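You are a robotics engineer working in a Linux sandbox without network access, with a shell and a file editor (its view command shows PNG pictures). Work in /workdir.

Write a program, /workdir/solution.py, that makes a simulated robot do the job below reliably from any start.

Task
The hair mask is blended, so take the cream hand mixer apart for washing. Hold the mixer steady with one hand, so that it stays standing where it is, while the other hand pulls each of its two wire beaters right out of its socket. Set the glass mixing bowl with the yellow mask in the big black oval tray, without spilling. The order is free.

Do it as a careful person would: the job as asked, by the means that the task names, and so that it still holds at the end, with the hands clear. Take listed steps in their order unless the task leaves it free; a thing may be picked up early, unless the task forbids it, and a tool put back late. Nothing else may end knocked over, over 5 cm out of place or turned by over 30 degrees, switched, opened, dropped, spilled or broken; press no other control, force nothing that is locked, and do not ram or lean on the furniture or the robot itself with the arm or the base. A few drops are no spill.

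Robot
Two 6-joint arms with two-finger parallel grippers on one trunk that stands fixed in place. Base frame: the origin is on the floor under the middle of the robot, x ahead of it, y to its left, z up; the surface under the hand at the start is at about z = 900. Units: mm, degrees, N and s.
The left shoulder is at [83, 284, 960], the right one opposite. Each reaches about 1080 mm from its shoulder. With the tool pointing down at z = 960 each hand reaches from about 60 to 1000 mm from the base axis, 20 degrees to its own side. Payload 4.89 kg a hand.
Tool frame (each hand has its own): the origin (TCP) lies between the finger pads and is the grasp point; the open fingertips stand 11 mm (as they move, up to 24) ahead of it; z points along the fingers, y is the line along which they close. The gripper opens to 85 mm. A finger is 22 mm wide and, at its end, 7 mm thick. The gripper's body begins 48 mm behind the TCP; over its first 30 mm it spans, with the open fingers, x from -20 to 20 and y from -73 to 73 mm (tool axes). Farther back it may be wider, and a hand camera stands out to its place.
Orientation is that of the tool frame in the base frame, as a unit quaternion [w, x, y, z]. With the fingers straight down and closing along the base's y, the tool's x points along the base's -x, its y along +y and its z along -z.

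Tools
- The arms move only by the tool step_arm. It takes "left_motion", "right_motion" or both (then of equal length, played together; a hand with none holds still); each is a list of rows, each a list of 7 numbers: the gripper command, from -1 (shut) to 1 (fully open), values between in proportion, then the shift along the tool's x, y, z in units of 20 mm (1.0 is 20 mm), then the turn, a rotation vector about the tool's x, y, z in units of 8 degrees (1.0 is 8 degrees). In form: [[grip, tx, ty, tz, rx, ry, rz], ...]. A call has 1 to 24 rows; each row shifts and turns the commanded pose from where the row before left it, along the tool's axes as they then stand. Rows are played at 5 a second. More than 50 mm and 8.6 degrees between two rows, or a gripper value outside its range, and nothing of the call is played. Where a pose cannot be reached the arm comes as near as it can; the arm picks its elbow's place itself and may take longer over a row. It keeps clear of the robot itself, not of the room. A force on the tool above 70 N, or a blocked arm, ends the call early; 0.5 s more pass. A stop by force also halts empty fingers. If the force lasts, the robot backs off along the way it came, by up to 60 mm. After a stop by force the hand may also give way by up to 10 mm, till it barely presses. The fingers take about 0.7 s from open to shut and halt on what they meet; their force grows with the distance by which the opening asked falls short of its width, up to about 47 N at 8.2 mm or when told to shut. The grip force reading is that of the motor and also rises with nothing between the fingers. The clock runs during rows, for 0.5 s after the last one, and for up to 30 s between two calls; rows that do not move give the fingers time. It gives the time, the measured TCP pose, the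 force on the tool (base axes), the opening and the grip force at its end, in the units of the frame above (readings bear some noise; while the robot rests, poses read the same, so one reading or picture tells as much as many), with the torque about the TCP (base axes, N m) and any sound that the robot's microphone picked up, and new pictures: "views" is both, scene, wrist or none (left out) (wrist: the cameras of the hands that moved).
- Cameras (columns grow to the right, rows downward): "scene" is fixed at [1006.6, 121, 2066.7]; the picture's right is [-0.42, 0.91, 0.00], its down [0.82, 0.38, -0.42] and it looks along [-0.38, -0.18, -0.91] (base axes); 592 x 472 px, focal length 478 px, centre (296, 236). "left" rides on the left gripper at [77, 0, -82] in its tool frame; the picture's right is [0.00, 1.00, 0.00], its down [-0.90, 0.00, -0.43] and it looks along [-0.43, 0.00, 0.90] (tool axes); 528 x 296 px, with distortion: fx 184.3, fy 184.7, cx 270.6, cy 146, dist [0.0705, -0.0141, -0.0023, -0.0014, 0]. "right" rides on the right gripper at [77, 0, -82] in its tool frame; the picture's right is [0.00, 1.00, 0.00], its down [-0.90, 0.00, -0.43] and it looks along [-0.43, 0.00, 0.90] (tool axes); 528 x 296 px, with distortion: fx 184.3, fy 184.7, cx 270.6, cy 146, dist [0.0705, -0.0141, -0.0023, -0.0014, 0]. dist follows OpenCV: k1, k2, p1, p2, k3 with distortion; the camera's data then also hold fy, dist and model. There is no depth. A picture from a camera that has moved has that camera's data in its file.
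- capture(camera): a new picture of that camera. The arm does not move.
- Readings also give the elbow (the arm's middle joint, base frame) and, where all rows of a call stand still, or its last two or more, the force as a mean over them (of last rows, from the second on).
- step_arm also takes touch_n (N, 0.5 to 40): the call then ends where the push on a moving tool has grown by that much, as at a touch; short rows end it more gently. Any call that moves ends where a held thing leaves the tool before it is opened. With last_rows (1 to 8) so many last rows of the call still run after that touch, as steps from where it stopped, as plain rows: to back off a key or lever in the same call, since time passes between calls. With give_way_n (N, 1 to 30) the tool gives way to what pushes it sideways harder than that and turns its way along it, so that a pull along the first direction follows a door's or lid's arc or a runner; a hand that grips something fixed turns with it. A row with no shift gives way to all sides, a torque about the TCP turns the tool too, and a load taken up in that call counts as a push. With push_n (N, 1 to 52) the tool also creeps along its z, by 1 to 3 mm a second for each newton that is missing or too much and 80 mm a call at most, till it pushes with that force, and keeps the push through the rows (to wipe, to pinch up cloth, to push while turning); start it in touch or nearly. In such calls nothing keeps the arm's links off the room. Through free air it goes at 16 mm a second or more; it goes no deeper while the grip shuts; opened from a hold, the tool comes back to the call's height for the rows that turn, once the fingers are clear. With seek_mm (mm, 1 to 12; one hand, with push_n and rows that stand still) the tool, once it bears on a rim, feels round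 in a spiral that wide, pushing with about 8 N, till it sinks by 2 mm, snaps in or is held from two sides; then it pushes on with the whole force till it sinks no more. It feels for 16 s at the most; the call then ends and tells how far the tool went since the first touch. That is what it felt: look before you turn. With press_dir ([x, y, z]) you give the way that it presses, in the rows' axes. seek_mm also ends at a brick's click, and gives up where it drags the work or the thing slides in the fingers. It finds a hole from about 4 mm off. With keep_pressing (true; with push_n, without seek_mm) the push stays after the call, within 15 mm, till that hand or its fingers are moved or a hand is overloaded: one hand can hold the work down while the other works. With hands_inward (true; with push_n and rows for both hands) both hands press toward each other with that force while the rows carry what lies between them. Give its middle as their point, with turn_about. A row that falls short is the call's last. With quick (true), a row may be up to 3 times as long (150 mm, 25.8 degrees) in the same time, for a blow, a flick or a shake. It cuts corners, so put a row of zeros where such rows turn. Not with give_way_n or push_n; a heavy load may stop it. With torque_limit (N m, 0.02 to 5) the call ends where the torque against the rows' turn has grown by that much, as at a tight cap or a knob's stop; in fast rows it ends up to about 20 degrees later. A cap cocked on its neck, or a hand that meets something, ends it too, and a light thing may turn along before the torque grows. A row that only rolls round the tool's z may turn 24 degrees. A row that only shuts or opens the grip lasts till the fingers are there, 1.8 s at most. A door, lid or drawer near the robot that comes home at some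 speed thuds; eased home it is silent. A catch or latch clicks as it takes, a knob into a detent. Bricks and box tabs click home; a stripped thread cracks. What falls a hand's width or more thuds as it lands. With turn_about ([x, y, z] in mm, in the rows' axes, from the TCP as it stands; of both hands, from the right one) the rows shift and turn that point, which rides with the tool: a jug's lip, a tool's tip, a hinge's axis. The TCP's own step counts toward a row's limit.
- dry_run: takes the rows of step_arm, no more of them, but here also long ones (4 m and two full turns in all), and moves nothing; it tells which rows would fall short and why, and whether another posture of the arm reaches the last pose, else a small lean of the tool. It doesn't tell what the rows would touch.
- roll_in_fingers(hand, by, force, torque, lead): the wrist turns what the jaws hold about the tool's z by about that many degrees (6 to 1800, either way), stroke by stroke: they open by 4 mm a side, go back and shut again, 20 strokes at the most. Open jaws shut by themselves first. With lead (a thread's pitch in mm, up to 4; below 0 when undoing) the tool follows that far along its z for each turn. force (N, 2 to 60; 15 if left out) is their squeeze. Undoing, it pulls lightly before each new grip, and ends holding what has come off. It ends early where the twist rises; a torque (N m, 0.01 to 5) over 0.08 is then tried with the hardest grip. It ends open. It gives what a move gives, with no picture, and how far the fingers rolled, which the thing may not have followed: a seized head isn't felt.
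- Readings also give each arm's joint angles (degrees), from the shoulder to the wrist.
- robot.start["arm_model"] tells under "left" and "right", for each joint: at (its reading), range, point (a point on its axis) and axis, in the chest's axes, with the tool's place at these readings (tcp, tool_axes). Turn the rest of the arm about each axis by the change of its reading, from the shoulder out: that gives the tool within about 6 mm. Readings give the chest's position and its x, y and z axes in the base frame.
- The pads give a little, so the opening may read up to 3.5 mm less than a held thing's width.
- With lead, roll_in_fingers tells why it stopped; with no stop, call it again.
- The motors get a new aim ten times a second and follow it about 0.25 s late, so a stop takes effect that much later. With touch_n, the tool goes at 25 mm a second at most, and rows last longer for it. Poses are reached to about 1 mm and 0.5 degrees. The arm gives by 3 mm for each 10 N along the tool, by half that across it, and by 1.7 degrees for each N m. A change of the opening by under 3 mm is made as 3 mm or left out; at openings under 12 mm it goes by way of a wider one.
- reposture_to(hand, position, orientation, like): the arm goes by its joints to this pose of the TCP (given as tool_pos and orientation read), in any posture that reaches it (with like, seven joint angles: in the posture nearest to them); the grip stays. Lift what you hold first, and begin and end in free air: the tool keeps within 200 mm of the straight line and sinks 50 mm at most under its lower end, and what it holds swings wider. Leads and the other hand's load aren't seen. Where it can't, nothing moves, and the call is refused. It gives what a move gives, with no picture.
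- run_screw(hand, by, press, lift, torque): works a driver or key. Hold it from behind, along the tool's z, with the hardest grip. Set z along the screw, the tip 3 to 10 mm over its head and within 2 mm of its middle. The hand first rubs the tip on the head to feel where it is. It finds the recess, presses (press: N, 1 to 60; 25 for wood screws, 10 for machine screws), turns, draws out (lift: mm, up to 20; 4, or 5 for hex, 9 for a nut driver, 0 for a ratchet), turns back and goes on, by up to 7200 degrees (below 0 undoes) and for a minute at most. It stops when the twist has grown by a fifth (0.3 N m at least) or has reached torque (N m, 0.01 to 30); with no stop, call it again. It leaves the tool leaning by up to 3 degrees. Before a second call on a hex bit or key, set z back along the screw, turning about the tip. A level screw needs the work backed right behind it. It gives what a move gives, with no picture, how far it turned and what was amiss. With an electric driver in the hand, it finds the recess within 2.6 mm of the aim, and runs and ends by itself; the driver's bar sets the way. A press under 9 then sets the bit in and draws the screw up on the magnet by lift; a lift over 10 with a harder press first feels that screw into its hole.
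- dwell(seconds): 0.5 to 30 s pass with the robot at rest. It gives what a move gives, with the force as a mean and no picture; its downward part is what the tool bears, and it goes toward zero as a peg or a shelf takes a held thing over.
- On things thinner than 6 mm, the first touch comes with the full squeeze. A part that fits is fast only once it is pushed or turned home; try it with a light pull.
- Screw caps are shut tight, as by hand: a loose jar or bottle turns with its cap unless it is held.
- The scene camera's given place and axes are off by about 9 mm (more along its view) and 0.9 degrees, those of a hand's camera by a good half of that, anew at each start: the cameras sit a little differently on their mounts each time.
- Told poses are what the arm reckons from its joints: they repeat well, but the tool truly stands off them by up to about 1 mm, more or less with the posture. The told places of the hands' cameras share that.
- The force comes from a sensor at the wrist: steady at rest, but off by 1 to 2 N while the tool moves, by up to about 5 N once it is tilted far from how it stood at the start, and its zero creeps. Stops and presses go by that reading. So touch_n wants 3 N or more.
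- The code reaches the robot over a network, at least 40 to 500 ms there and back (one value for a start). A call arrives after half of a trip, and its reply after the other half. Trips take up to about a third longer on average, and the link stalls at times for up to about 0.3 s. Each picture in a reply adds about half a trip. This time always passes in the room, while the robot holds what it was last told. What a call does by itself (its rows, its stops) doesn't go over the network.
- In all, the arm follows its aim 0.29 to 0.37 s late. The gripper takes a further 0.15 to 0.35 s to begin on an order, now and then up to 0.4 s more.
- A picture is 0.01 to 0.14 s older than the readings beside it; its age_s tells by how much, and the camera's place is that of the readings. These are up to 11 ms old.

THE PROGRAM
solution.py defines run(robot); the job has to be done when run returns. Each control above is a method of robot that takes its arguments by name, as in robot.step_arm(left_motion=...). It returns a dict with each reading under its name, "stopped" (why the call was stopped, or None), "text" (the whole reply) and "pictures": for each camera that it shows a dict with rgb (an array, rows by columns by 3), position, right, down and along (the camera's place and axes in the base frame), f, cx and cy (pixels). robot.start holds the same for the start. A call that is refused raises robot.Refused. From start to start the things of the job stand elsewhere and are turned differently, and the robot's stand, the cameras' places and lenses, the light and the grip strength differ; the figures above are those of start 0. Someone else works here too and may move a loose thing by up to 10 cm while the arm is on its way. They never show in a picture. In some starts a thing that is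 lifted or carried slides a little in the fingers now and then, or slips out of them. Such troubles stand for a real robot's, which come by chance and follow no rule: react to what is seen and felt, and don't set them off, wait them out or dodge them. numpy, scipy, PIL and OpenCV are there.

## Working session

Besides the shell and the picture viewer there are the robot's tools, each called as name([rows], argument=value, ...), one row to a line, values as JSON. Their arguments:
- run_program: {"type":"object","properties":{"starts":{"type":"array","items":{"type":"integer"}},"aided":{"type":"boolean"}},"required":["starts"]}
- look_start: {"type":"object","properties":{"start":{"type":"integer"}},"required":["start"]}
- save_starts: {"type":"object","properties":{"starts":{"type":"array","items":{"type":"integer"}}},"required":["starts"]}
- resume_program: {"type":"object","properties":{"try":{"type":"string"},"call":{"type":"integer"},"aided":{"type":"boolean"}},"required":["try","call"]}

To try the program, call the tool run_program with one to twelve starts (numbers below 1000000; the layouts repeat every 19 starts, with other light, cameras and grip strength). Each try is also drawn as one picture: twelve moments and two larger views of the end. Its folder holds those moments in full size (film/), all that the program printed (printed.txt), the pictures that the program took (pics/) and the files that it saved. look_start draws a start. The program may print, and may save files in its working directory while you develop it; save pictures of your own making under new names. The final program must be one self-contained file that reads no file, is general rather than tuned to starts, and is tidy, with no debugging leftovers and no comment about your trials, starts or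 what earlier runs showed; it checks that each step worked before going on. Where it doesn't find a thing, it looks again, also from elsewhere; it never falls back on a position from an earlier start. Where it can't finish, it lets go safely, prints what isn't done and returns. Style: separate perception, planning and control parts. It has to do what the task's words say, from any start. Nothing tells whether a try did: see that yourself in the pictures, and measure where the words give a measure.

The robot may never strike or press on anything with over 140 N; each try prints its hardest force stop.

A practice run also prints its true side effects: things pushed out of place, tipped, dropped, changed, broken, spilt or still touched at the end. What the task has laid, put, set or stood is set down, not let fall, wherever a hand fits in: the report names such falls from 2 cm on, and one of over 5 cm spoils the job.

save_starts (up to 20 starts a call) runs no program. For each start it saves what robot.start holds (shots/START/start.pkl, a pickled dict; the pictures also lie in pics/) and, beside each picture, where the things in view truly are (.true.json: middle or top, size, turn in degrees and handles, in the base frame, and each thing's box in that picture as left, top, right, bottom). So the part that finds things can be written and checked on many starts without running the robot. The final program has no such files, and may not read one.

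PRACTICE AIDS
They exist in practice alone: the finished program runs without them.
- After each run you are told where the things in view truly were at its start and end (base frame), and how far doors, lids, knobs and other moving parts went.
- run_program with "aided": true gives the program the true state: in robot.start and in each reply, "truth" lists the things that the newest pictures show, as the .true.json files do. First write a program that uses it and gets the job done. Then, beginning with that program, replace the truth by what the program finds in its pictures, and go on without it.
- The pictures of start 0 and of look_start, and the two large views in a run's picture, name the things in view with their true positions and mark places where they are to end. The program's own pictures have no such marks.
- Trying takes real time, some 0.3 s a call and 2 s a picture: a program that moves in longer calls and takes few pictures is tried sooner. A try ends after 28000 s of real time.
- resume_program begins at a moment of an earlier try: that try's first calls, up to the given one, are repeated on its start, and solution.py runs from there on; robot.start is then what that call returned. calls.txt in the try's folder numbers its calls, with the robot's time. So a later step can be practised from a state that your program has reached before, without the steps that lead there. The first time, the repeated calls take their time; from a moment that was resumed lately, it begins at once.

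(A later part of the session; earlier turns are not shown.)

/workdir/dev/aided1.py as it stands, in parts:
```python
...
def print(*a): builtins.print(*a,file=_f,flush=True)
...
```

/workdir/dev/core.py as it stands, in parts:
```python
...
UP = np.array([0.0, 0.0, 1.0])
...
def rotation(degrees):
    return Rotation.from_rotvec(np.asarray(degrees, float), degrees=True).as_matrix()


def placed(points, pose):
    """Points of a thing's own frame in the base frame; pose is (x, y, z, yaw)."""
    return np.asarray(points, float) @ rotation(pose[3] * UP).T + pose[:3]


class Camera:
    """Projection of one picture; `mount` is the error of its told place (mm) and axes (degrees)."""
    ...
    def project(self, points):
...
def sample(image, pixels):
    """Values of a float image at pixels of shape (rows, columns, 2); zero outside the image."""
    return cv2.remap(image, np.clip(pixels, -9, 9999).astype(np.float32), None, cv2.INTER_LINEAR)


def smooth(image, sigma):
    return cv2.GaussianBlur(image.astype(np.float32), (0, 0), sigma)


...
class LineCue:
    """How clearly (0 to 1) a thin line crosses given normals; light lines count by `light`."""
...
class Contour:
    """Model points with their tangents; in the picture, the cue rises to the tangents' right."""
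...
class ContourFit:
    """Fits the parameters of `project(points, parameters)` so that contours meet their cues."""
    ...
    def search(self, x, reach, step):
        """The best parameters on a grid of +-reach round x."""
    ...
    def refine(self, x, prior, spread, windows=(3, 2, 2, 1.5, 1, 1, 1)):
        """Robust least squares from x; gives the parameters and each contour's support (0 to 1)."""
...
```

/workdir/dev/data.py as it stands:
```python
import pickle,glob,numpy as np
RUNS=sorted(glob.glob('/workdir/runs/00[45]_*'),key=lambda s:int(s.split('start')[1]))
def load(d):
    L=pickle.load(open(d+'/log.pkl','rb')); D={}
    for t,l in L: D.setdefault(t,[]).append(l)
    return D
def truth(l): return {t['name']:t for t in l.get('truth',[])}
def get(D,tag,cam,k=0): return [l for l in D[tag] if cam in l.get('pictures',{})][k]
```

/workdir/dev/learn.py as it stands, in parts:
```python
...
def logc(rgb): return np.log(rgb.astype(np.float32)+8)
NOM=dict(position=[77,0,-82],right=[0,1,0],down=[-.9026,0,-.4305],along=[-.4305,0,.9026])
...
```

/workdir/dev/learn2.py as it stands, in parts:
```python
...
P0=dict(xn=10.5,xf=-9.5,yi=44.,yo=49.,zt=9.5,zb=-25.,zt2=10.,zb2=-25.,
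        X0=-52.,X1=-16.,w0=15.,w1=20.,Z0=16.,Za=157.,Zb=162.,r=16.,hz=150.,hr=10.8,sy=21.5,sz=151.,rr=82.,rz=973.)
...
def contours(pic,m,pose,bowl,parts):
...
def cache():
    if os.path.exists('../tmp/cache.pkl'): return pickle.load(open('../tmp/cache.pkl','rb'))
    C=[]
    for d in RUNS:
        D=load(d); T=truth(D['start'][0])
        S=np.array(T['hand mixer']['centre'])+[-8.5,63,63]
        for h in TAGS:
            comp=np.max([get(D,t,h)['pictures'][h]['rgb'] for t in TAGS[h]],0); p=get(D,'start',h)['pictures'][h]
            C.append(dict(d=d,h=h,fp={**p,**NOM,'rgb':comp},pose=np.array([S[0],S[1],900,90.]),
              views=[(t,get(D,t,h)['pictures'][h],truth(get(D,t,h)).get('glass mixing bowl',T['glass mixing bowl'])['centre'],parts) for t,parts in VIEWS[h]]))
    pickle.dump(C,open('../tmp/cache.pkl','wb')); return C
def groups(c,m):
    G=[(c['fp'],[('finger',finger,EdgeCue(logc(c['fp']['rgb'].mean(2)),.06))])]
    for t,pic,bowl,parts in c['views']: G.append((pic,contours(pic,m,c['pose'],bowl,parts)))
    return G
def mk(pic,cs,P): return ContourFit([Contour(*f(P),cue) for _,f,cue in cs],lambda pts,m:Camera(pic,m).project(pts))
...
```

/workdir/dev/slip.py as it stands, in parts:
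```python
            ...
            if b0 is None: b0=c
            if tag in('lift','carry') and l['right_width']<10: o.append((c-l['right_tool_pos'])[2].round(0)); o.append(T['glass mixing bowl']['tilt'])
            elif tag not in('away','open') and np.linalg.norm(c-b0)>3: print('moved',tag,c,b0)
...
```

View /workdir/tmp/a.png

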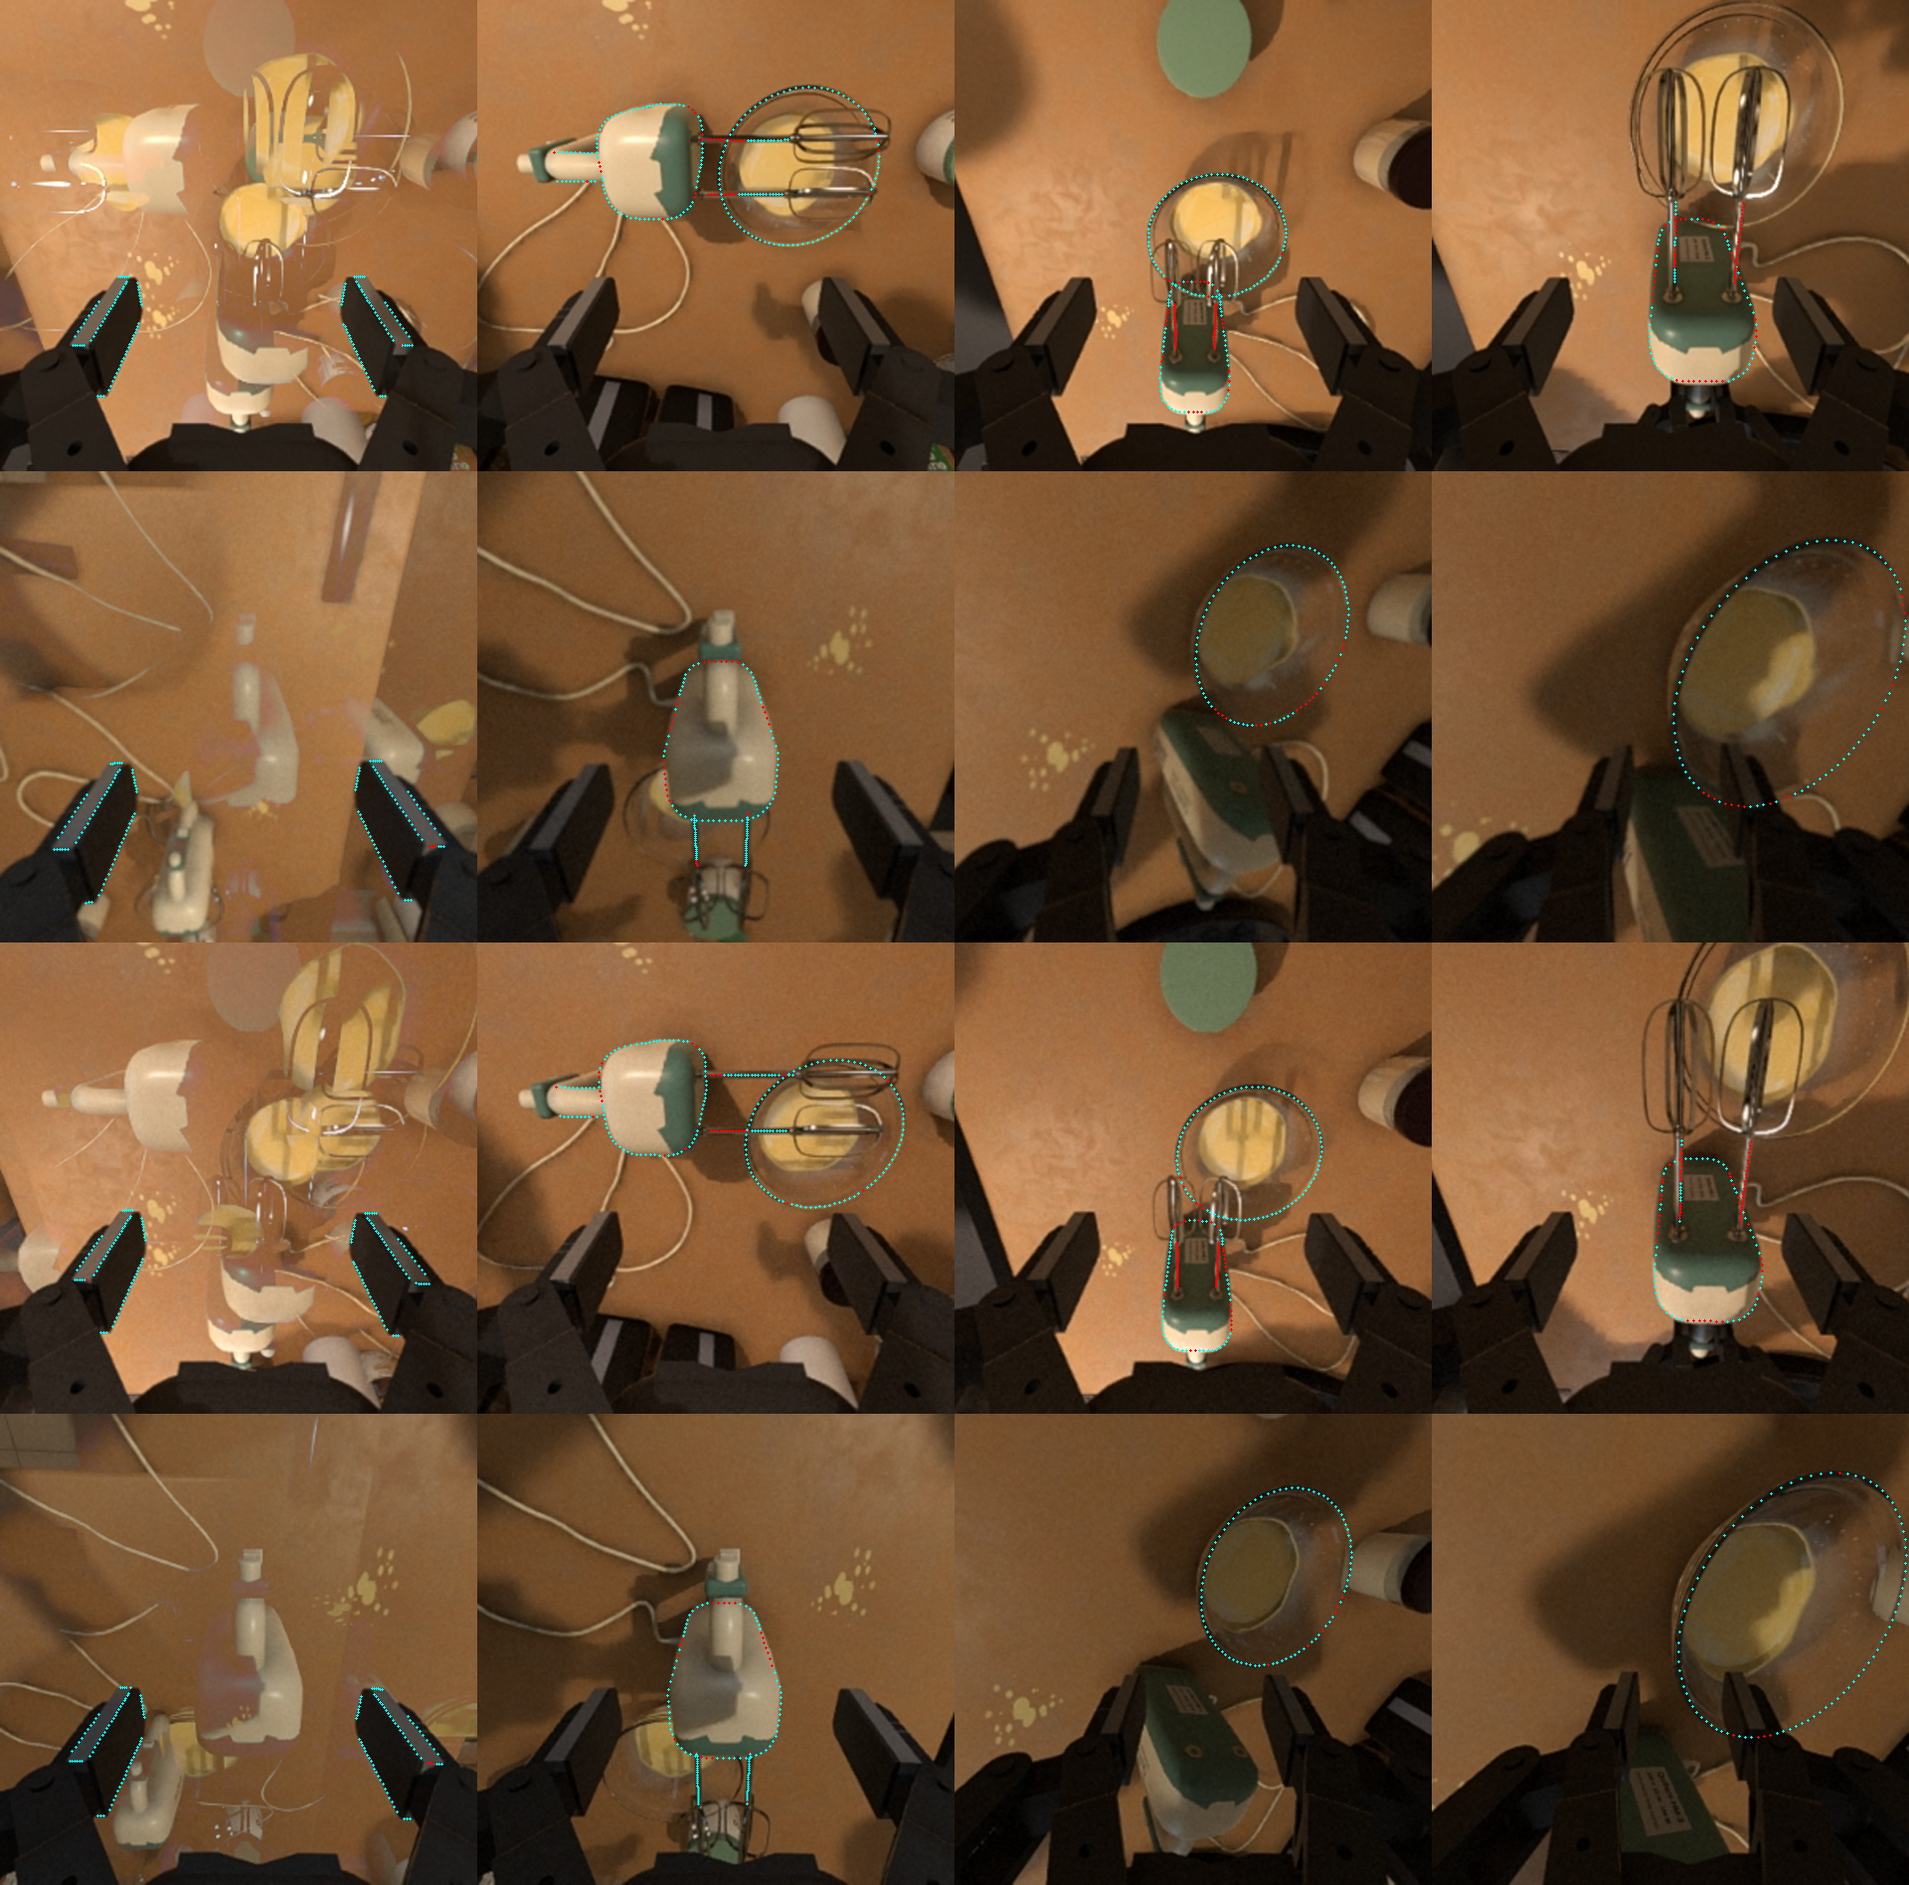

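```bash
cd /workdir/dev && cat > ev1.py <<'E'
from learn2 import *
import learn2
C=cache(); M=np.load('M.npy'); E={}
for ci,c in enumerate(C):
    F=mk(*groups(c,np.zeros(6))[0],P0)
    m=F.search(np.zeros(6),[12,12,18,0,0,0],[1,1,2,1,1,1]); m,s=F.refine(m,np.zeros(6),[3,3,5.5,.33,.33,.38])
    E.setdefault('mount',[]).append(np.r_[m-M[ci],s])
    for t,pic,bowl,parts in c['views']:
        cam=Camera(pic,m); L=logc(pic['rgb'])
        for name,pp,lt in [('b',parts.replace('r','').replace('s',''),0),('bs',parts.replace('r',''),1)]:
            if 'b' not in parts: continue
            x=c['pose']+[2,-2,0,1]
            for it in range(2):
                cs=contours(pic,m,x,bowl,pp); inv=lambda p:(p-x[:3])@rotation(x[3]*UP); Rm=rotation(x[3]*UP)
                for n,f,cue in cs:
                    if n=='shaft': cue.light=lt
                F=ContourFit([Contour(inv(f(P0)[0]),f(P0)[1]@Rm,cue) for _,f,cue in cs],lambda p,x:cam.project(placed(p,x)))
                x,s=F.refine(x,c['pose']*[0,0,1,0]+x*[1,1,0,1],[20,20,1,10])
            hp=placed([[-92,0,151],[55,0,151]],x)-placed([[-92,0,151],[55,0,151]],c['pose'])
            E.setdefault(t+' '+name,[]).append(np.r_[x-c['pose'],hp[:,0],s])
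        if 'r' in parts:
            a=np.linspace(0,2*np.pi,90,endpoint=False); u=np.column_stack([np.cos(a),np.sin(a),0*a])
            F=ContourFit([Contour(u*P0['rr'],np.cross(UP,u),LineCue(L.mean(2),.02,1.,.5))],lambda p,x:cam.project(p+x))
            b=np.array([*bowl[:2],P0['rz']]); x=F.search(b+[5,-7,0],[16,16,0],[1.5,1.5,1]); x,s=F.refine(x,x,[20,20,1])
            E.setdefault(t+' rim',[]).append(np.r_[x-b,s])
for k,v in E.items():
    v=np.array(v); print(k,'\n mean',v.mean(0),'\n std ',v.std(0),'\n max ',np.abs(v).max(0),'\n min ',v.min(0))
E
time python ev1.py
```

```text
mount 
 mean [-0.04  0.04 -0.01  0.03  0.06  0.06  0.8 ] 
 std  [0.55 0.33 0.19 0.22 0.21 0.23 0.02] 
 max  [1.2  0.94 0.41 0.61 0.43 0.49 0.83] 
 min  [-1.2  -0.94 -0.38 -0.61 -0.42 -0.49  0.74]
survey b 
 mean [-0.12  0.86 -0.14 -0.16 -0.38  0.04  0.54  0.58  0.57] 
 std  [0.95 1.11 0.26 0.15 1.03 0.93 0.02 0.02 0.03] 
 max  [1.57 2.75 0.6  0.56 2.13 1.69 0.56 0.65 0.6 ] 
 min  [-1.57 -0.91 -0.6  -0.56 -2.13 -1.31  0.51  0.54  0.5 ]
survey bs 
 mean [-0.13  0.91  0.03 -0.19 -0.44  0.05  0.54  0.58  0.57  0.47  0.6 ] 
 std  [0.94 1.12 0.36 0.18 1.03 0.92 0.02 0.02 0.02 0.11 0.05] 
 max  [1.68 2.85 1.05 0.46 2.21 1.85 0.56 0.65 0.6  0.66 0.68] 
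 min  [-1.68 -0.84 -0.47 -0.46 -2.21 -1.49  0.51  0.54  0.51  0.23  0.52]
survey rim 
 mean [0.74 0.18 0.43 0.67] 
 std  [1.13 1.14 0.48 0.06] 
 max  [2.76 1.79 1.61 0.76] 
 min  [-1.26 -1.75 -0.46  0.49]
survey2 b 
 mean [-0.76 -2.12 -0.77  0.49  0.02 -1.23  0.45] 
 std  [1.41 2.73 0.18 1.45 1.9  2.5  0.02] 
 max  [4.19 8.02 1.12 4.52 5.4  6.77 0.49] 
 min  [-4.19 -8.02 -1.12 -1.76 -2.84 -6.77  0.4 ]
survey2 bs 
 mean [-0.19 -1.42 -0.31 -0.43 -0.88  0.22  0.44  0.55  0.53] 
 std  [0.99 2.49 0.34 0.87 1.87 1.15 0.02 0.06 0.06] 
 max  [2.41 6.92 1.13 3.83 6.52 3.3  0.48 0.63 0.62] 
 min  [-2.41 -6.92 -1.13 -3.83 -6.52 -1.81  0.39  0.41  0.41]
survey2 rim 
 mean [ 0.83 -0.02  0.19  0.65] 
 std  [1.   1.26 0.45 0.04] 
 max  [2.66 2.89 0.96 0.72] 
 min  [-1.1  -2.89 -0.64  0.59]
over shaft b 
 mean [-2.04 -0.41  0.35  3.51  3.59 -5.41  0.4 ] 
 std  [1.22 1.5  0.32 1.34 1.53 2.32 0.02] 
 max  [4.08 2.97 1.28 5.47 5.7  8.32 0.44] 
 min  [-4.08 -2.97 -0.02  0.83  1.03 -8.32  0.36]
over shaft bs 
 mean [-0.26  0.67  1.35  0.32  0.25 -0.56  0.4   0.63  0.6 ] 
 std  [0.78 1.6  0.44 0.6  1.17 1.02 0.02 0.06 0.06] 
 max  [2.   3.33 2.36 1.81 2.63 2.56 0.44 0.67 0.68] 
 min  [-2.   -1.95  0.23 -1.81 -2.63 -2.56  0.36  0.42  0.43]
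over handle b 
 mean [-0.33 -0.93  0.24 -0.22 -0.69 -0.12  0.52] 
 std  [0.87 1.03 0.43 0.84 1.17 1.46 0.02] 
 max  [1.86 2.76 0.96 1.76 2.94 2.64 0.57] 
 min  [-1.86 -2.76 -0.59 -1.76 -2.94 -2.47  0.46]
over handle bs 
 mean [-0.4  -1.1   0.44 -0.08 -0.52 -0.33  0.52  0.56  0.65] 
 std  [0.76 1.03 0.43 0.18 0.79 0.79 0.02 0.06 0.04] 
 max  [1.97 2.81 0.95 0.4  2.39 1.72 0.55 0.65 0.7 ] 
 min  [-1.97 -2.81 -0.52 -0.38 -2.39 -1.72  0.46  0.38  0.52]
over bowl rim 
 mean [-0.27  0.41  0.16  0.63] 
 std  [0.54 0.82 0.4  0.04] 
 max  [1.21 1.85 0.86 0.69] 
 min  [-1.21 -0.63 -0.69  0.5 ]
near bowl rim 
 mean [0.09 0.21 0.03 0.63] 
 std  [0.46 0.63 0.48 0.04] 
 max  [0.99 1.47 1.   0.68] 
 min  [-0.95 -1.04 -0.97  0.54]
real	0m7.550s
user	0m7.552s
sys	0m0.363s
```

```bash
cd /workdir/dev && cat > col.py <<'E'
from learn2 import *
M=np.load('M.npy')
def tint(rgb):
    L=logc(rgb); r=smooth(np.diff(L,axis=2),1.)
    w=np.maximum(rgb[...,0].astype(float)-rgb[...,2],0).ravel()
    H,e0,e1=np.histogram2d(*r.reshape(-1,2).T,bins=75,range=[(-1.25,.25)]*2,weights=w)
    i,j=np.unravel_index(smooth(H,1.5).argmax(),H.shape); t=np.array([e0[i],e1[j]])+.01
    near=np.linalg.norm(r-t,axis=2)<.08
    return t,np.median(L.mean(2)[near]),r,L.mean(2)
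for d in RUNS[:4]:
    D=load(d)
    for h in ('scene','left','right'):
        print(d[-7:],h,' '.join('%s(%.2f %.2f %.1f)'%(t[:6],*tint(l['pictures'][h]['rgb'])[0],tint(l['pictures'][h]['rgb'])[1]) for t in D for l in D[t][-2:] if h in l.get('pictures',{})))
S={}
rng=np.random.default_rng(0)
for k,d in enumerate(RUNS):
    D=load(d); T=truth(D['start'][0]); s=np.array(T['hand mixer']['centre'])+[-8.5,63,63]; pose=np.array([s[0],s[1],900,90]); b=np.array(T['glass mixing bowl']['centre']); tr=np.array(T['black tray']['top'])
    U=lambda lo,hi:rng.uniform(lo,hi,(40,3))
    G={'cream':placed(U([-52,-20,176],[-28,20,177]),pose),'green':placed(U([-12,-20,170],[-6,20,171]),pose),'yellow':U([-30,-30,0],[30,30,0])+[b[0],b[1],925],
       'tray':U([-100,-100,0],[100,100,0])+[tr[0],tr[1],904],'counter':U([-230,-250,0],[-170,300,0])+[s[0],s[1],900],'floor':U([-330,-250,0],[-300,300,0])+[s[0],s[1],900]}
    for tag,h,m,keys in [('start','scene',np.zeros(6),G),('survey','left',M[2*k],['cream','green','yellow','counter']),('over handle','right',M[2*k+1],['cream','counter']),('over bowl','right',M[2*k+1],['yellow']),('right aside','right',M[2*k+1],['tray','floor'])]:
        pic=get(D,tag,h)['pictures'][h]; t,br,r,L=tint(pic['rgb']); cam=Camera(pic,m); im=np.dstack([r-t,L-br]).astype(np.float32)
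        for n in keys:
            px=cam.project(G[n]); ok=((px>0)&(px<np.array(L.shape[::-1])-1)).all(1)
            if ok.sum()>5: S.setdefault((n,tag),[]).append(sample(im,px[ok][None])[0])
for k in sorted(S):
    v=np.vstack(S[k]); print(k,*np.percentile(v,[10,50,90],axis=0).T)
E
python col.py; python - <<'E'
import sys; sys.path.insert(0,'/workdir/dev')
from data import *
np.set_printoptions(precision=1,suppress=True,linewidth=180)
for d in [RUNS[0],RUNS[1],RUNS[2],RUNS[15]]:
    L=pickle.load(open(d+'/log.pkl','rb')); print(d)
    for t,l in L:
        if t in('at bowl','lift','carry','away') and 'right' in l.get('pictures',{}):
            b=truth(l).get('glass mixing bowl')
            if b: print('  ',t,l['clock'],np.subtract(b['centre'],l['right_tool_pos']),b.get('tilt'),b.get('turn'),l['right_ft_force'],l['right_moment'],l['right_width'])
E
```

```text
_start1 scene start(-0.38 -0.54 4.7) survey(-0.36 -0.52 4.8) off ha(-0.38 -0.54 4.6) away(-0.38 -0.54 4.7)
_start1 left start(-0.34 -0.54 4.6) survey(-0.34 -0.54 4.6) survey(-0.34 -0.52 4.6) over s(-0.34 -0.54 4.3) over s(-0.34 -0.54 4.5) grip(-0.34 -0.54 4.3) out(-0.34 -0.54 4.5) out(-0.34 -0.54 4.5) lower(-0.34 -0.54 4.5) lower(-0.34 -0.52 4.4) up(-0.34 -0.54 4.7) up(-0.36 -0.54 4.6)
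_start1 right start(-0.36 -0.50 4.7) right (-0.36 -0.50 4.7) over h(-0.36 -0.50 4.4) carry(-0.40 -0.54 4.4) carry(-0.40 -0.54 4.4) off ha(-0.36 -0.50 4.5) over b(-0.36 -0.50 4.5) near b(-0.32 -0.42 4.9) at bow(-0.32 -0.42 4.8) lift(-0.32 -0.42 4.8) away(-0.32 -0.42 4.8)
_start2 scene start(-0.38 -0.52 4.4) survey(-0.38 -0.52 4.5) off ha(-0.38 -0.52 4.4) away(-0.38 -0.52 4.5)
_start2 left start(-0.40 -0.54 4.5) survey(-0.40 -0.54 4.6) survey(-0.40 -0.54 4.6) over s(-0.38 -0.52 4.5) over s(-0.38 -0.52 4.5) grip(-0.38 -0.52 4.4) out(-0.38 -0.50 4.6) out(-0.38 -0.50 4.6) lower(-0.40 -0.54 4.4) lower(-0.38 -0.52 4.3) up(-0.40 -0.54 4.6) up(-0.40 -0.54 4.6)
_start2 right start(-0.36 -0.52 4.5) right (-0.36 -0.52 4.6) over h(-0.36 -0.52 4.3) carry(-0.32 -0.40 4.2) carry(-0.38 -0.56 4.1) off ha(-0.36 -0.52 4.4) over b(-0.32 -0.42 4.6) near b(-0.32 -0.42 4.6) at bow(-0.32 -0.42 4.6) lift(-0.32 -0.42 4.6) away(-0.30 -0.40 4.7)
_start3 scene start(-0.36 -0.50 4.6) survey(-0.36 -0.48 4.7) off ha(-0.36 -0.48 4.7) away(-0.36 -0.50 4.7)
_start3 left start(-0.38 -0.52 4.6) survey(-0.38 -0.52 4.7) survey(-0.38 -0.50 4.6) over s(-0.34 -0.46 4.7) over s(-0.36 -0.48 4.6) grip(-0.34 -0.46 4.8) out(-0.34 -0.44 4.8) out(-0.34 -0.44 4.8) lower(-0.38 -0.52 4.6) lower(-0.38 -0.52 4.2) up(-0.38 -0.52 4.7) up(-0.38 -0.52 4.6)
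_start3 right start(-0.38 -0.50 4.7) right (-0.38 -0.50 4.9) over h(-0.38 -0.50 4.6) carry(-0.42 -0.54 4.4) carry(-0.42 -0.54 4.5) off ha(-0.38 -0.50 4.7) over b(-0.34 -0.42 4.9) near b(-0.34 -0.40 4.9) at bow(-0.34 -0.40 4.9) lift(-0.34 -0.40 4.9) away(-0.34 -0.40 5.0)
_start4 scene start(-0.28 -0.42 4.6) survey(-0.28 -0.42 4.7) off ha(-0.28 -0.42 4.6) away(-0.28 -0.42 4.7)
_start4 left start(-0.34 -0.50 4.7) survey(-0.34 -0.50 4.7) survey(-0.34 -0.48 4.7) over s(-0.34 -0.48 4.6) over s(-0.34 -0.50 4.5) grip(-0.34 -0.50 4.4) out(-0.34 -0.48 4.6) out(-0.34 -0.48 4.7) lower(-0.34 -0.50 4.4) lower(-0.34 -0.48 4.3) up(-0.36 -0.50 4.7) up(-0.36 -0.50 4.6)
_start4 right start(-0.32 -0.48 4.8) right (-0.32 -0.48 4.7) over h(-0.32 -0.48 4.5) carry(-0.36 -0.52 4.3) carry(-0.36 -0.52 4.3) off ha(-0.32 -0.48 4.5) over b(-0.34 -0.48 4.4) near b(-0.28 -0.38 4.8) at bow(-0.30 -0.40 4.7) lift(-0.30 -0.40 4.7) away(-0.26 -0.38 4.8)
('counter', 'over handle') [-0.    0.04  0.18] [0.01 0.07 0.22] [-1.12  0.23  0.39]
('counter', 'start') [-0.    0.03  0.07] [0.   0.04 0.12] [0.16 0.29 0.44]
('cream', 'over handle') [0.21 0.23 0.24] [0.23 0.26 0.28] [0.11 0.48 0.7 ]
('cream', 'start') [0.21 0.24 0.3 ] [0.24 0.28 0.3 ] [0.32 0.69 0.81]
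('cream', 'survey') [0.23 0.24 0.26] [0.27 0.29 0.31] [0.59 0.65 0.7 ]
('floor', 'right aside') [0.01 0.11 0.21] [0.   0.16 0.31] [-1.48 -0.19  0.1 ]
('floor', 'start') [-0.01  0.06  0.23] [-0.01  0.09  0.33] [-1.57  0.08  0.38]
('green', 'start') [0.07 0.3  0.55] [0.07 0.26 0.3 ] [-0.32  0.07  0.69]
('green', 'survey') [0.55 0.57 0.58] [0.3  0.31 0.32] [-0.17 -0.09 -0.02]
('tray', 'right aside') [0.23 0.26 0.28] [0.32 0.37 0.41] [-1.46 -1.33 -1.15]
('tray', 'start') [0.27 0.31 0.34] [0.39 0.44 0.49] [-1.39 -1.11 -0.89]
('yellow', 'over bowl') [0.07 0.11 0.14] [-0.18 -0.1  -0.  ] [-0.32 -0.11  0.11]
('yellow', 'start') [0.12 0.15 0.19] [-0.16 -0.04  0.05] [0.12 0.51 0.66]
('yellow', 'survey') [0.14 0.17 0.2 ] [-0.07  0.01  0.12] [-0.16  0.44  0.56]
/workdir/runs/004_start1
   at bowl 72.8 [ 75.3  27.6 -34.4] 0 None [-0.4, 1.3, -0.5] [-0.18, -0.04, -0.01] 36.4
   lift 76.0 [ 76.6  26.5 -30.8] 2 None [0.1, 1.3, -5.0] [-0.28, 0.35, -0.02] 3.1
   carry 78.1 [ 76.7  26.  -31.8] 2 None [0.4, 1.2, -4.8] [-0.29, 0.42, -0.01] 3.1
   carry 82.3 [ 76.2  25.8 -31.6] 2 None [0.8, 1.7, -4.7] [-0.36, 0.48, -0.02] 3.1
   carry 83.5 [ 76.1  26.5 -32.3] 2 None [0.5, 1.2, -5.5] [-0.27, 0.38, 0.0] 3.1
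   carry 88.2 [ 77.7  27.8 -35. ] 2 None [0.4, 1.0, -4.7] [-0.26, 0.4, 0.01] 3.1
   carry 89.4 [ 78.2  27.8 -34.7] 2 None [0.4, 0.8, -4.7] [-0.24, 0.4, 0.01] 3.1
   away 94.2 [ 121.1   42.6 -147.5] 0 None [0.0, 1.0, -1.1] [-0.12, -0.03, -0.02] 36.0
/workdir/runs/004_start2
   at bowl 72.0 [ 76.4  27.5 -34.1] 0 None [-1.5, 0.7, -0.4] [-0.08, -0.25, -0.06] 36.3
   lift 75.2 [ 76.8  29.3 -30.8] 2 None [-1.4, 0.3, -4.8] [-0.15, 0.12, -0.06] 4.0
   carry 77.7 [ 77.1  28.6 -32.3] 1 None [-1.0, 0.9, -4.4] [-0.2, 0.21, -0.06] 4.0
   carry 81.5 [ 76.5  29.4 -32.3] 1 None [-0.7, 0.8, -4.8] [-0.21, 0.23, -0.06] 4.0
   carry 82.9 [ 76.6  30.  -32.5] 1 None [-1.6, 0.4, -4.8] [-0.15, 0.1, -0.05] 4.0
   carry 87.6 [ 75.9  29.9 -31.8] 1 None [-1.2, 0.9, -4.7] [-0.25, 0.14, -0.09] 4.0
   carry 88.8 [ 76.4  29.1 -31.7] 1 None [-0.6, 0.1, -5.3] [-0.1, 0.19, -0.02] 4.0
   away 93.8 [ 119.3   45.9 -144.2] 0 None [-0.7, 0.6, -0.2] [-0.04, -0.09, -0.05] 35.9
/workdir/runs/004_start3
   at bowl 84.1 [ 75.7  27.7 -33.4] 0 None [-0.5, -0.1, 0.6] [0.0, -0.04, 0.02] 36.4
   lift 89.8 [ 76.7  29.5 -30.2] 2 None [-0.4, 0.8, -3.8] [-0.25, 0.31, -0.05] 3.2
   carry 92.8 [ 79.8  30.  -38.6] 2 None [-1.1, 0.3, -4.1] [-0.17, 0.23, -0.02] 3.2
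   carry 97.0 [ 79.7  29.8 -39.6] 2 None [-0.1, 0.8, -4.5] [-0.24, 0.33, -0.03] 3.2
   carry 98.6 [ 79.5  29.7 -39.1] 2 None [-0.7, 0.6, -4.3] [-0.21, 0.25, -0.05] 3.2
   carry 103.6 [ 79.8  29.7 -42.2] 2 None [-1.4, 0.1, -3.8] [-0.16, 0.23, -0.01] 3.2
   carry 105.2 [ 80.2  30.  -42.2] 2 None [-0.8, 0.1, -3.7] [-0.17, 0.27, 0.01] 3.2
   away 110.5 [ 124.4   45.7 -153.5] 0 None [-0.8, 0.5, 0.5] [-0.07, -0.09, -0.03] 36.0
/workdir/runs/005_start16
   at bowl 71.4 [ 75.9  28.4 -33.6] 0 None [1.2, -0.9, 0.3] [0.13, 0.13, 0.1] 36.3
   lift 75.3 [ 77.1  28.  -30.3] 2 None [0.6, -0.9, -5.0] [0.03, 0.37, 0.06] 4.5
   carry 77.6 [ 83.   26.4 -51.4] 1 None [0.3, -1.2, -0.1] [0.12, 0.23, 0.05] 4.5
   carry 81.7 [ 82.5  29.2 -51.4] 1 None [0.7, -0.2, -0.5] [0.03, 0.24, 0.1] 4.5
   carry 83.0 [ 80.7  28.4 -54.1] 3 None [0.9, -0.2, -4.8] [-0.07, 0.43, 0.03] 4.8
   carry 87.7 [ 82.6  28.4 -52.5] 2 None [0.5, -0.6, -5.0] [-0.02, 0.37, 0.05] 4.5
   carry 88.8 [ 84.5  28.7 -48.5] 1 None [-0.3, -2.1, 1.9] [0.21, 0.01, 0.12] 4.5
   away 93.5 [ 126.9   45.4 -159.2] 0 None [1.0, -1.1, -0.8] [0.17, 0.07, 0.07] 36.0
```

```bash
mkdir -p /workdir/dev/src && cd /workdir/dev && cat > v2.py <<'E'
from learn2 import *
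COLOURS={"counter":((-0.3,-0.07,-1.6),(0.17,0.065,2)),"yellow":((-0.3,0.08,-1.0),(0.24,0.3,2)),"cream":((0.24,0.0,-0.45),(0.55,0.17,2)),"green":((0.28,0.2,-1.2),(1.0,0.7,2)),"black":((0.22,-0.12,-4),(0.8,0.15,-0.65))}
def tones(rgb):
    L=np.log(smooth(rgb,.8)+8); r=np.diff(L,axis=2)
    w=np.maximum(rgb[...,0].astype(float)-rgb[...,2],0).ravel()
    H,e0,e1=np.histogram2d(*r.reshape(-1,2).T,bins=75,range=[(-1.25,.25)]*2,weights=w)
    i,j=np.unravel_index(smooth(H,1.5).argmax(),H.shape); r=r-[e0[i]+.01,e1[j]+.01]
    near=np.linalg.norm(r,axis=2)<.08; b=L.mean(2)
    return np.dstack([r@[.55,.83],r@[.86,-.5],b-np.median(b[near])]).astype(np.float32)
PAL=dict(counter=(200,110,40),yellow=(255,255,0),cream=(255,255,255),green=(0,200,0),black=(0,0,90))
ims=[]
for d in [RUNS[int(a)-1] for a in sys.argv[1:]]:
    D=load(d); row=[]
    for tag,h in [('start','scene'),('start','left'),('right aside','right'),('survey','left'),('over bowl','right')]:
        rgb=get(D,tag,h)['pictures'][h]['rgb']; t=tones(rgb); o=np.full_like(rgb,110)
        for k,(lo,hi) in COLOURS.items(): o[cv2.inRange(t,lo,hi)>0]=PAL[k]
        row.append(cv2.resize(np.vstack([rgb,o]),(int(rgb.shape[1]/rgb.shape[0]*230),460),interpolation=cv2.INTER_AREA))
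    ims.append(np.hstack(row))
W=max(i.shape[1] for i in ims)
cv2.imwrite('../tmp/a.png',np.vstack([np.pad(i,((0,0),(0,W-i.shape[1]),(0,0))) for i in ims])[...,::-1])
E
python v2.py 2 4 7
```

```text
(no output)
```

View /workdir/tmp/a.png

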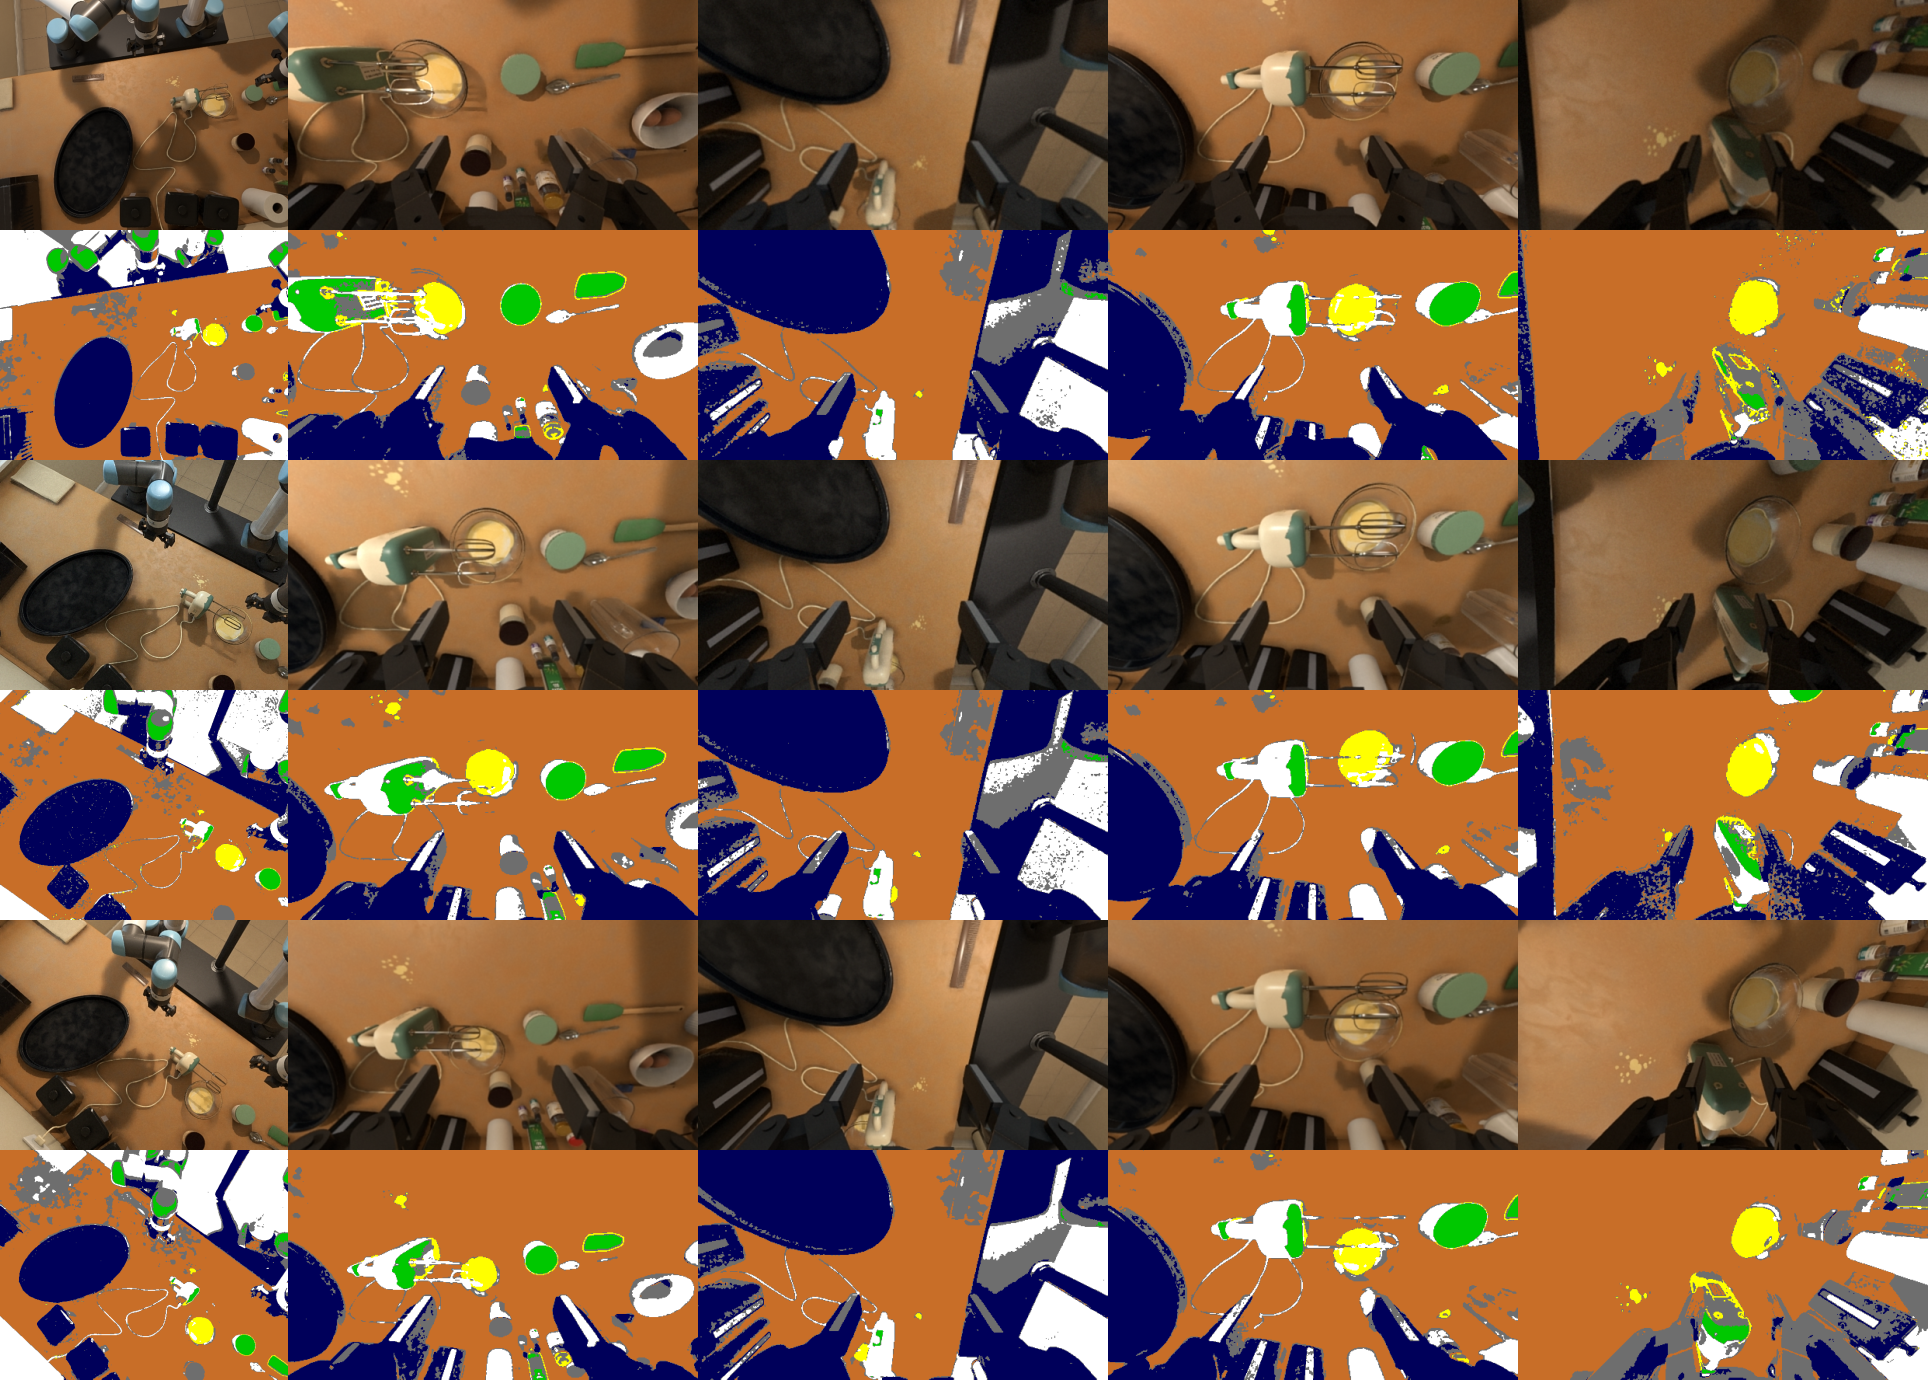

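```bash
cd /workdir/dev && python - <<'E'
from learn2 import *
for d in RUNS[:4]:
    L=pickle.load(open(d+'/log.pkl','rb'))
    for h in ('left','right'):
        V=[]
        for t,l in L:
            if h in l.get('pictures',{}):
                p=l['pictures'][h]; R=Rotation.from_quat(l[h+'_orientation'],scalar_first=True).as_matrix()
                V.append(np.r_[(np.array(p['position'])-l[h+'_tool_pos'])@R, np.degrees(Rotation.from_matrix(np.column_stack([NOM[k] for k in ('right','down','along')]).T@R.T@np.column_stack([p['right'],p['down'],p['along']])).as_rotvec())])
        V=np.array(V); print(d[-7:],h,V[0],V.mean(0),V.std(0))
l=L[1][1]; print(l.keys()); print({k:v for k,v in l['pictures']['right'].items() if k!='rgb'}); print(l['text'][:1500])
print(L[0][1].keys())
E
```

```text
_start1 left [ 76.3    1.   -82.5   -0.08   0.04   0.1 ] [ 77.49   0.76 -82.45   0.08   0.08   0.08] [0.55 0.18 0.12 0.07 0.03 0.05]
_start1 right [ 77.7   -0.62 -81.2   -0.11   0.11   0.  ] [ 77.09  -0.36 -81.47  -0.     0.06   0.04] [0.23 0.52 0.14 0.06 0.08 0.05]
_start2 left [ 77.7   -0.3  -82.2    0.05   0.03  -0.01] [ 76.92  -0.82 -82.41   0.03  -0.04  -0.04] [0.36 0.27 0.17 0.04 0.04 0.05]
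_start2 right [ 76.2   -0.4  -81.6    0.09   0.03   0.02] [ 76.62   0.15 -81.33   0.06  -0.01   0.  ] [0.33 0.38 0.19 0.05 0.06 0.05]
_start3 left [ 77.    -0.9  -82.2    0.08  -0.02   0.07] [ 76.09  -0.15 -82.46   0.03  -0.1    0.01] [0.4  0.33 0.14 0.05 0.04 0.04]
_start3 right [ 76.5    0.4  -81.5    0.11  -0.02   0.06] [ 76.99   0.16 -81.23   0.05  -0.06   0.01] [0.36 0.43 0.22 0.04 0.08 0.05]
_start4 left [ 76.1    1.   -83.    -0.02   0.01  -0.01] [ 77.78   0.76 -82.7   -0.02   0.01   0.01] [0.73 0.22 0.16 0.04 0.05 0.03]
_start4 right [ 77.8   -0.3  -81.5    0.01  -0.02   0.04] [ 77.08  -0.44 -81.51  -0.03   0.     0.  ] [0.26 0.64 0.12 0.04 0.05 0.05]
dict_keys(['stopped', 'text', 'clock', 'left_tool_pos', 'left_orientation', 'left_ft_force', 'left_moment', 'left_width', 'left_gripper_force', 'left_joint angles', 'left_elbow', 'right_tool_pos', 'right_orientation', 'right_ft_force', 'right_moment', 'right_width', 'right_gripper_force', 'right_joint angles', 'right_elbow', "right joints allow a turn about the tool's z of", 'chest position', 'chest axes', 'truth', 'pictures'])
{'position': array([ 449.9, -277.2, 1331.4]), 'right': array([-1., -0.,  0.]), 'down': array([-0.  ,  0.9 ,  0.43]), 'along': array([-0.  ,  0.43, -0.9 ]), 'f': 184.3, 'cx': 270.6, 'cy': 146.0, 'fy': 184.7, 'dist': array([ 0.07, -0.01, -0.  , -0.  ,  0.  ]), 'model': 'radial', 'age_s': 0.044}
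clock: 3.3
left_tool_pos: [530.5, 382.2, 1205.3]
left_orientation: [0.0, 0.0, 1.0, 0.0]
left_ft_force: [0.5, -0.1, 0.0]
left_moment: [-0.01, 0.09, -0.02]
left_width: 85.2
left_gripper_force: 0.0
left_joint angles: [-11.9, -4.6, 0.0, 85.3, 80.7, 90.0, -11.9]
left_elbow: [28.1, 406.0, 1384.1]
right_tool_pos: [450.2, -200.1, 1250.0]
right_orientation: [0.001, 0.708, -0.706, -0.001]
right_ft_force: [0.5, -0.8, -0.8]
right_moment: [0.13, 0.09, -0.01]
right_width: 85.2
right_gripper_force: 0.0
right_joint angles: [12.0, -6.5, 0.0, 80.2, 73.6, 90.0, -78.1]
right_elbow: [11.0, -423.0, 1382.0]
right joints allow a turn about the tool's z of: [250.0, -90.0]
chest position: [0.3, 0.2, 960.0]
chest axes: [[1.0, 0.0, 0.0], [0.0, 1.0, 0.0], [0.0, 0.0, 1.0]]
dict_keys(['stopped', 'text', 'clock', 'left_tool_pos', 'left_orientation', 'left_ft_force', 'left_moment', 'left_width', 'left_gripper_force', 'left_joint angles', 'left_elbow', 'right_tool_pos', 'right_orientation', 'right_ft_force', 'right_moment', 'right_width', 'right_gripper_force', 'right_joint angles', 'right_elbow', 'chest position', 'chest axes', 'truth', 'pictures', 'arm_model'])
```

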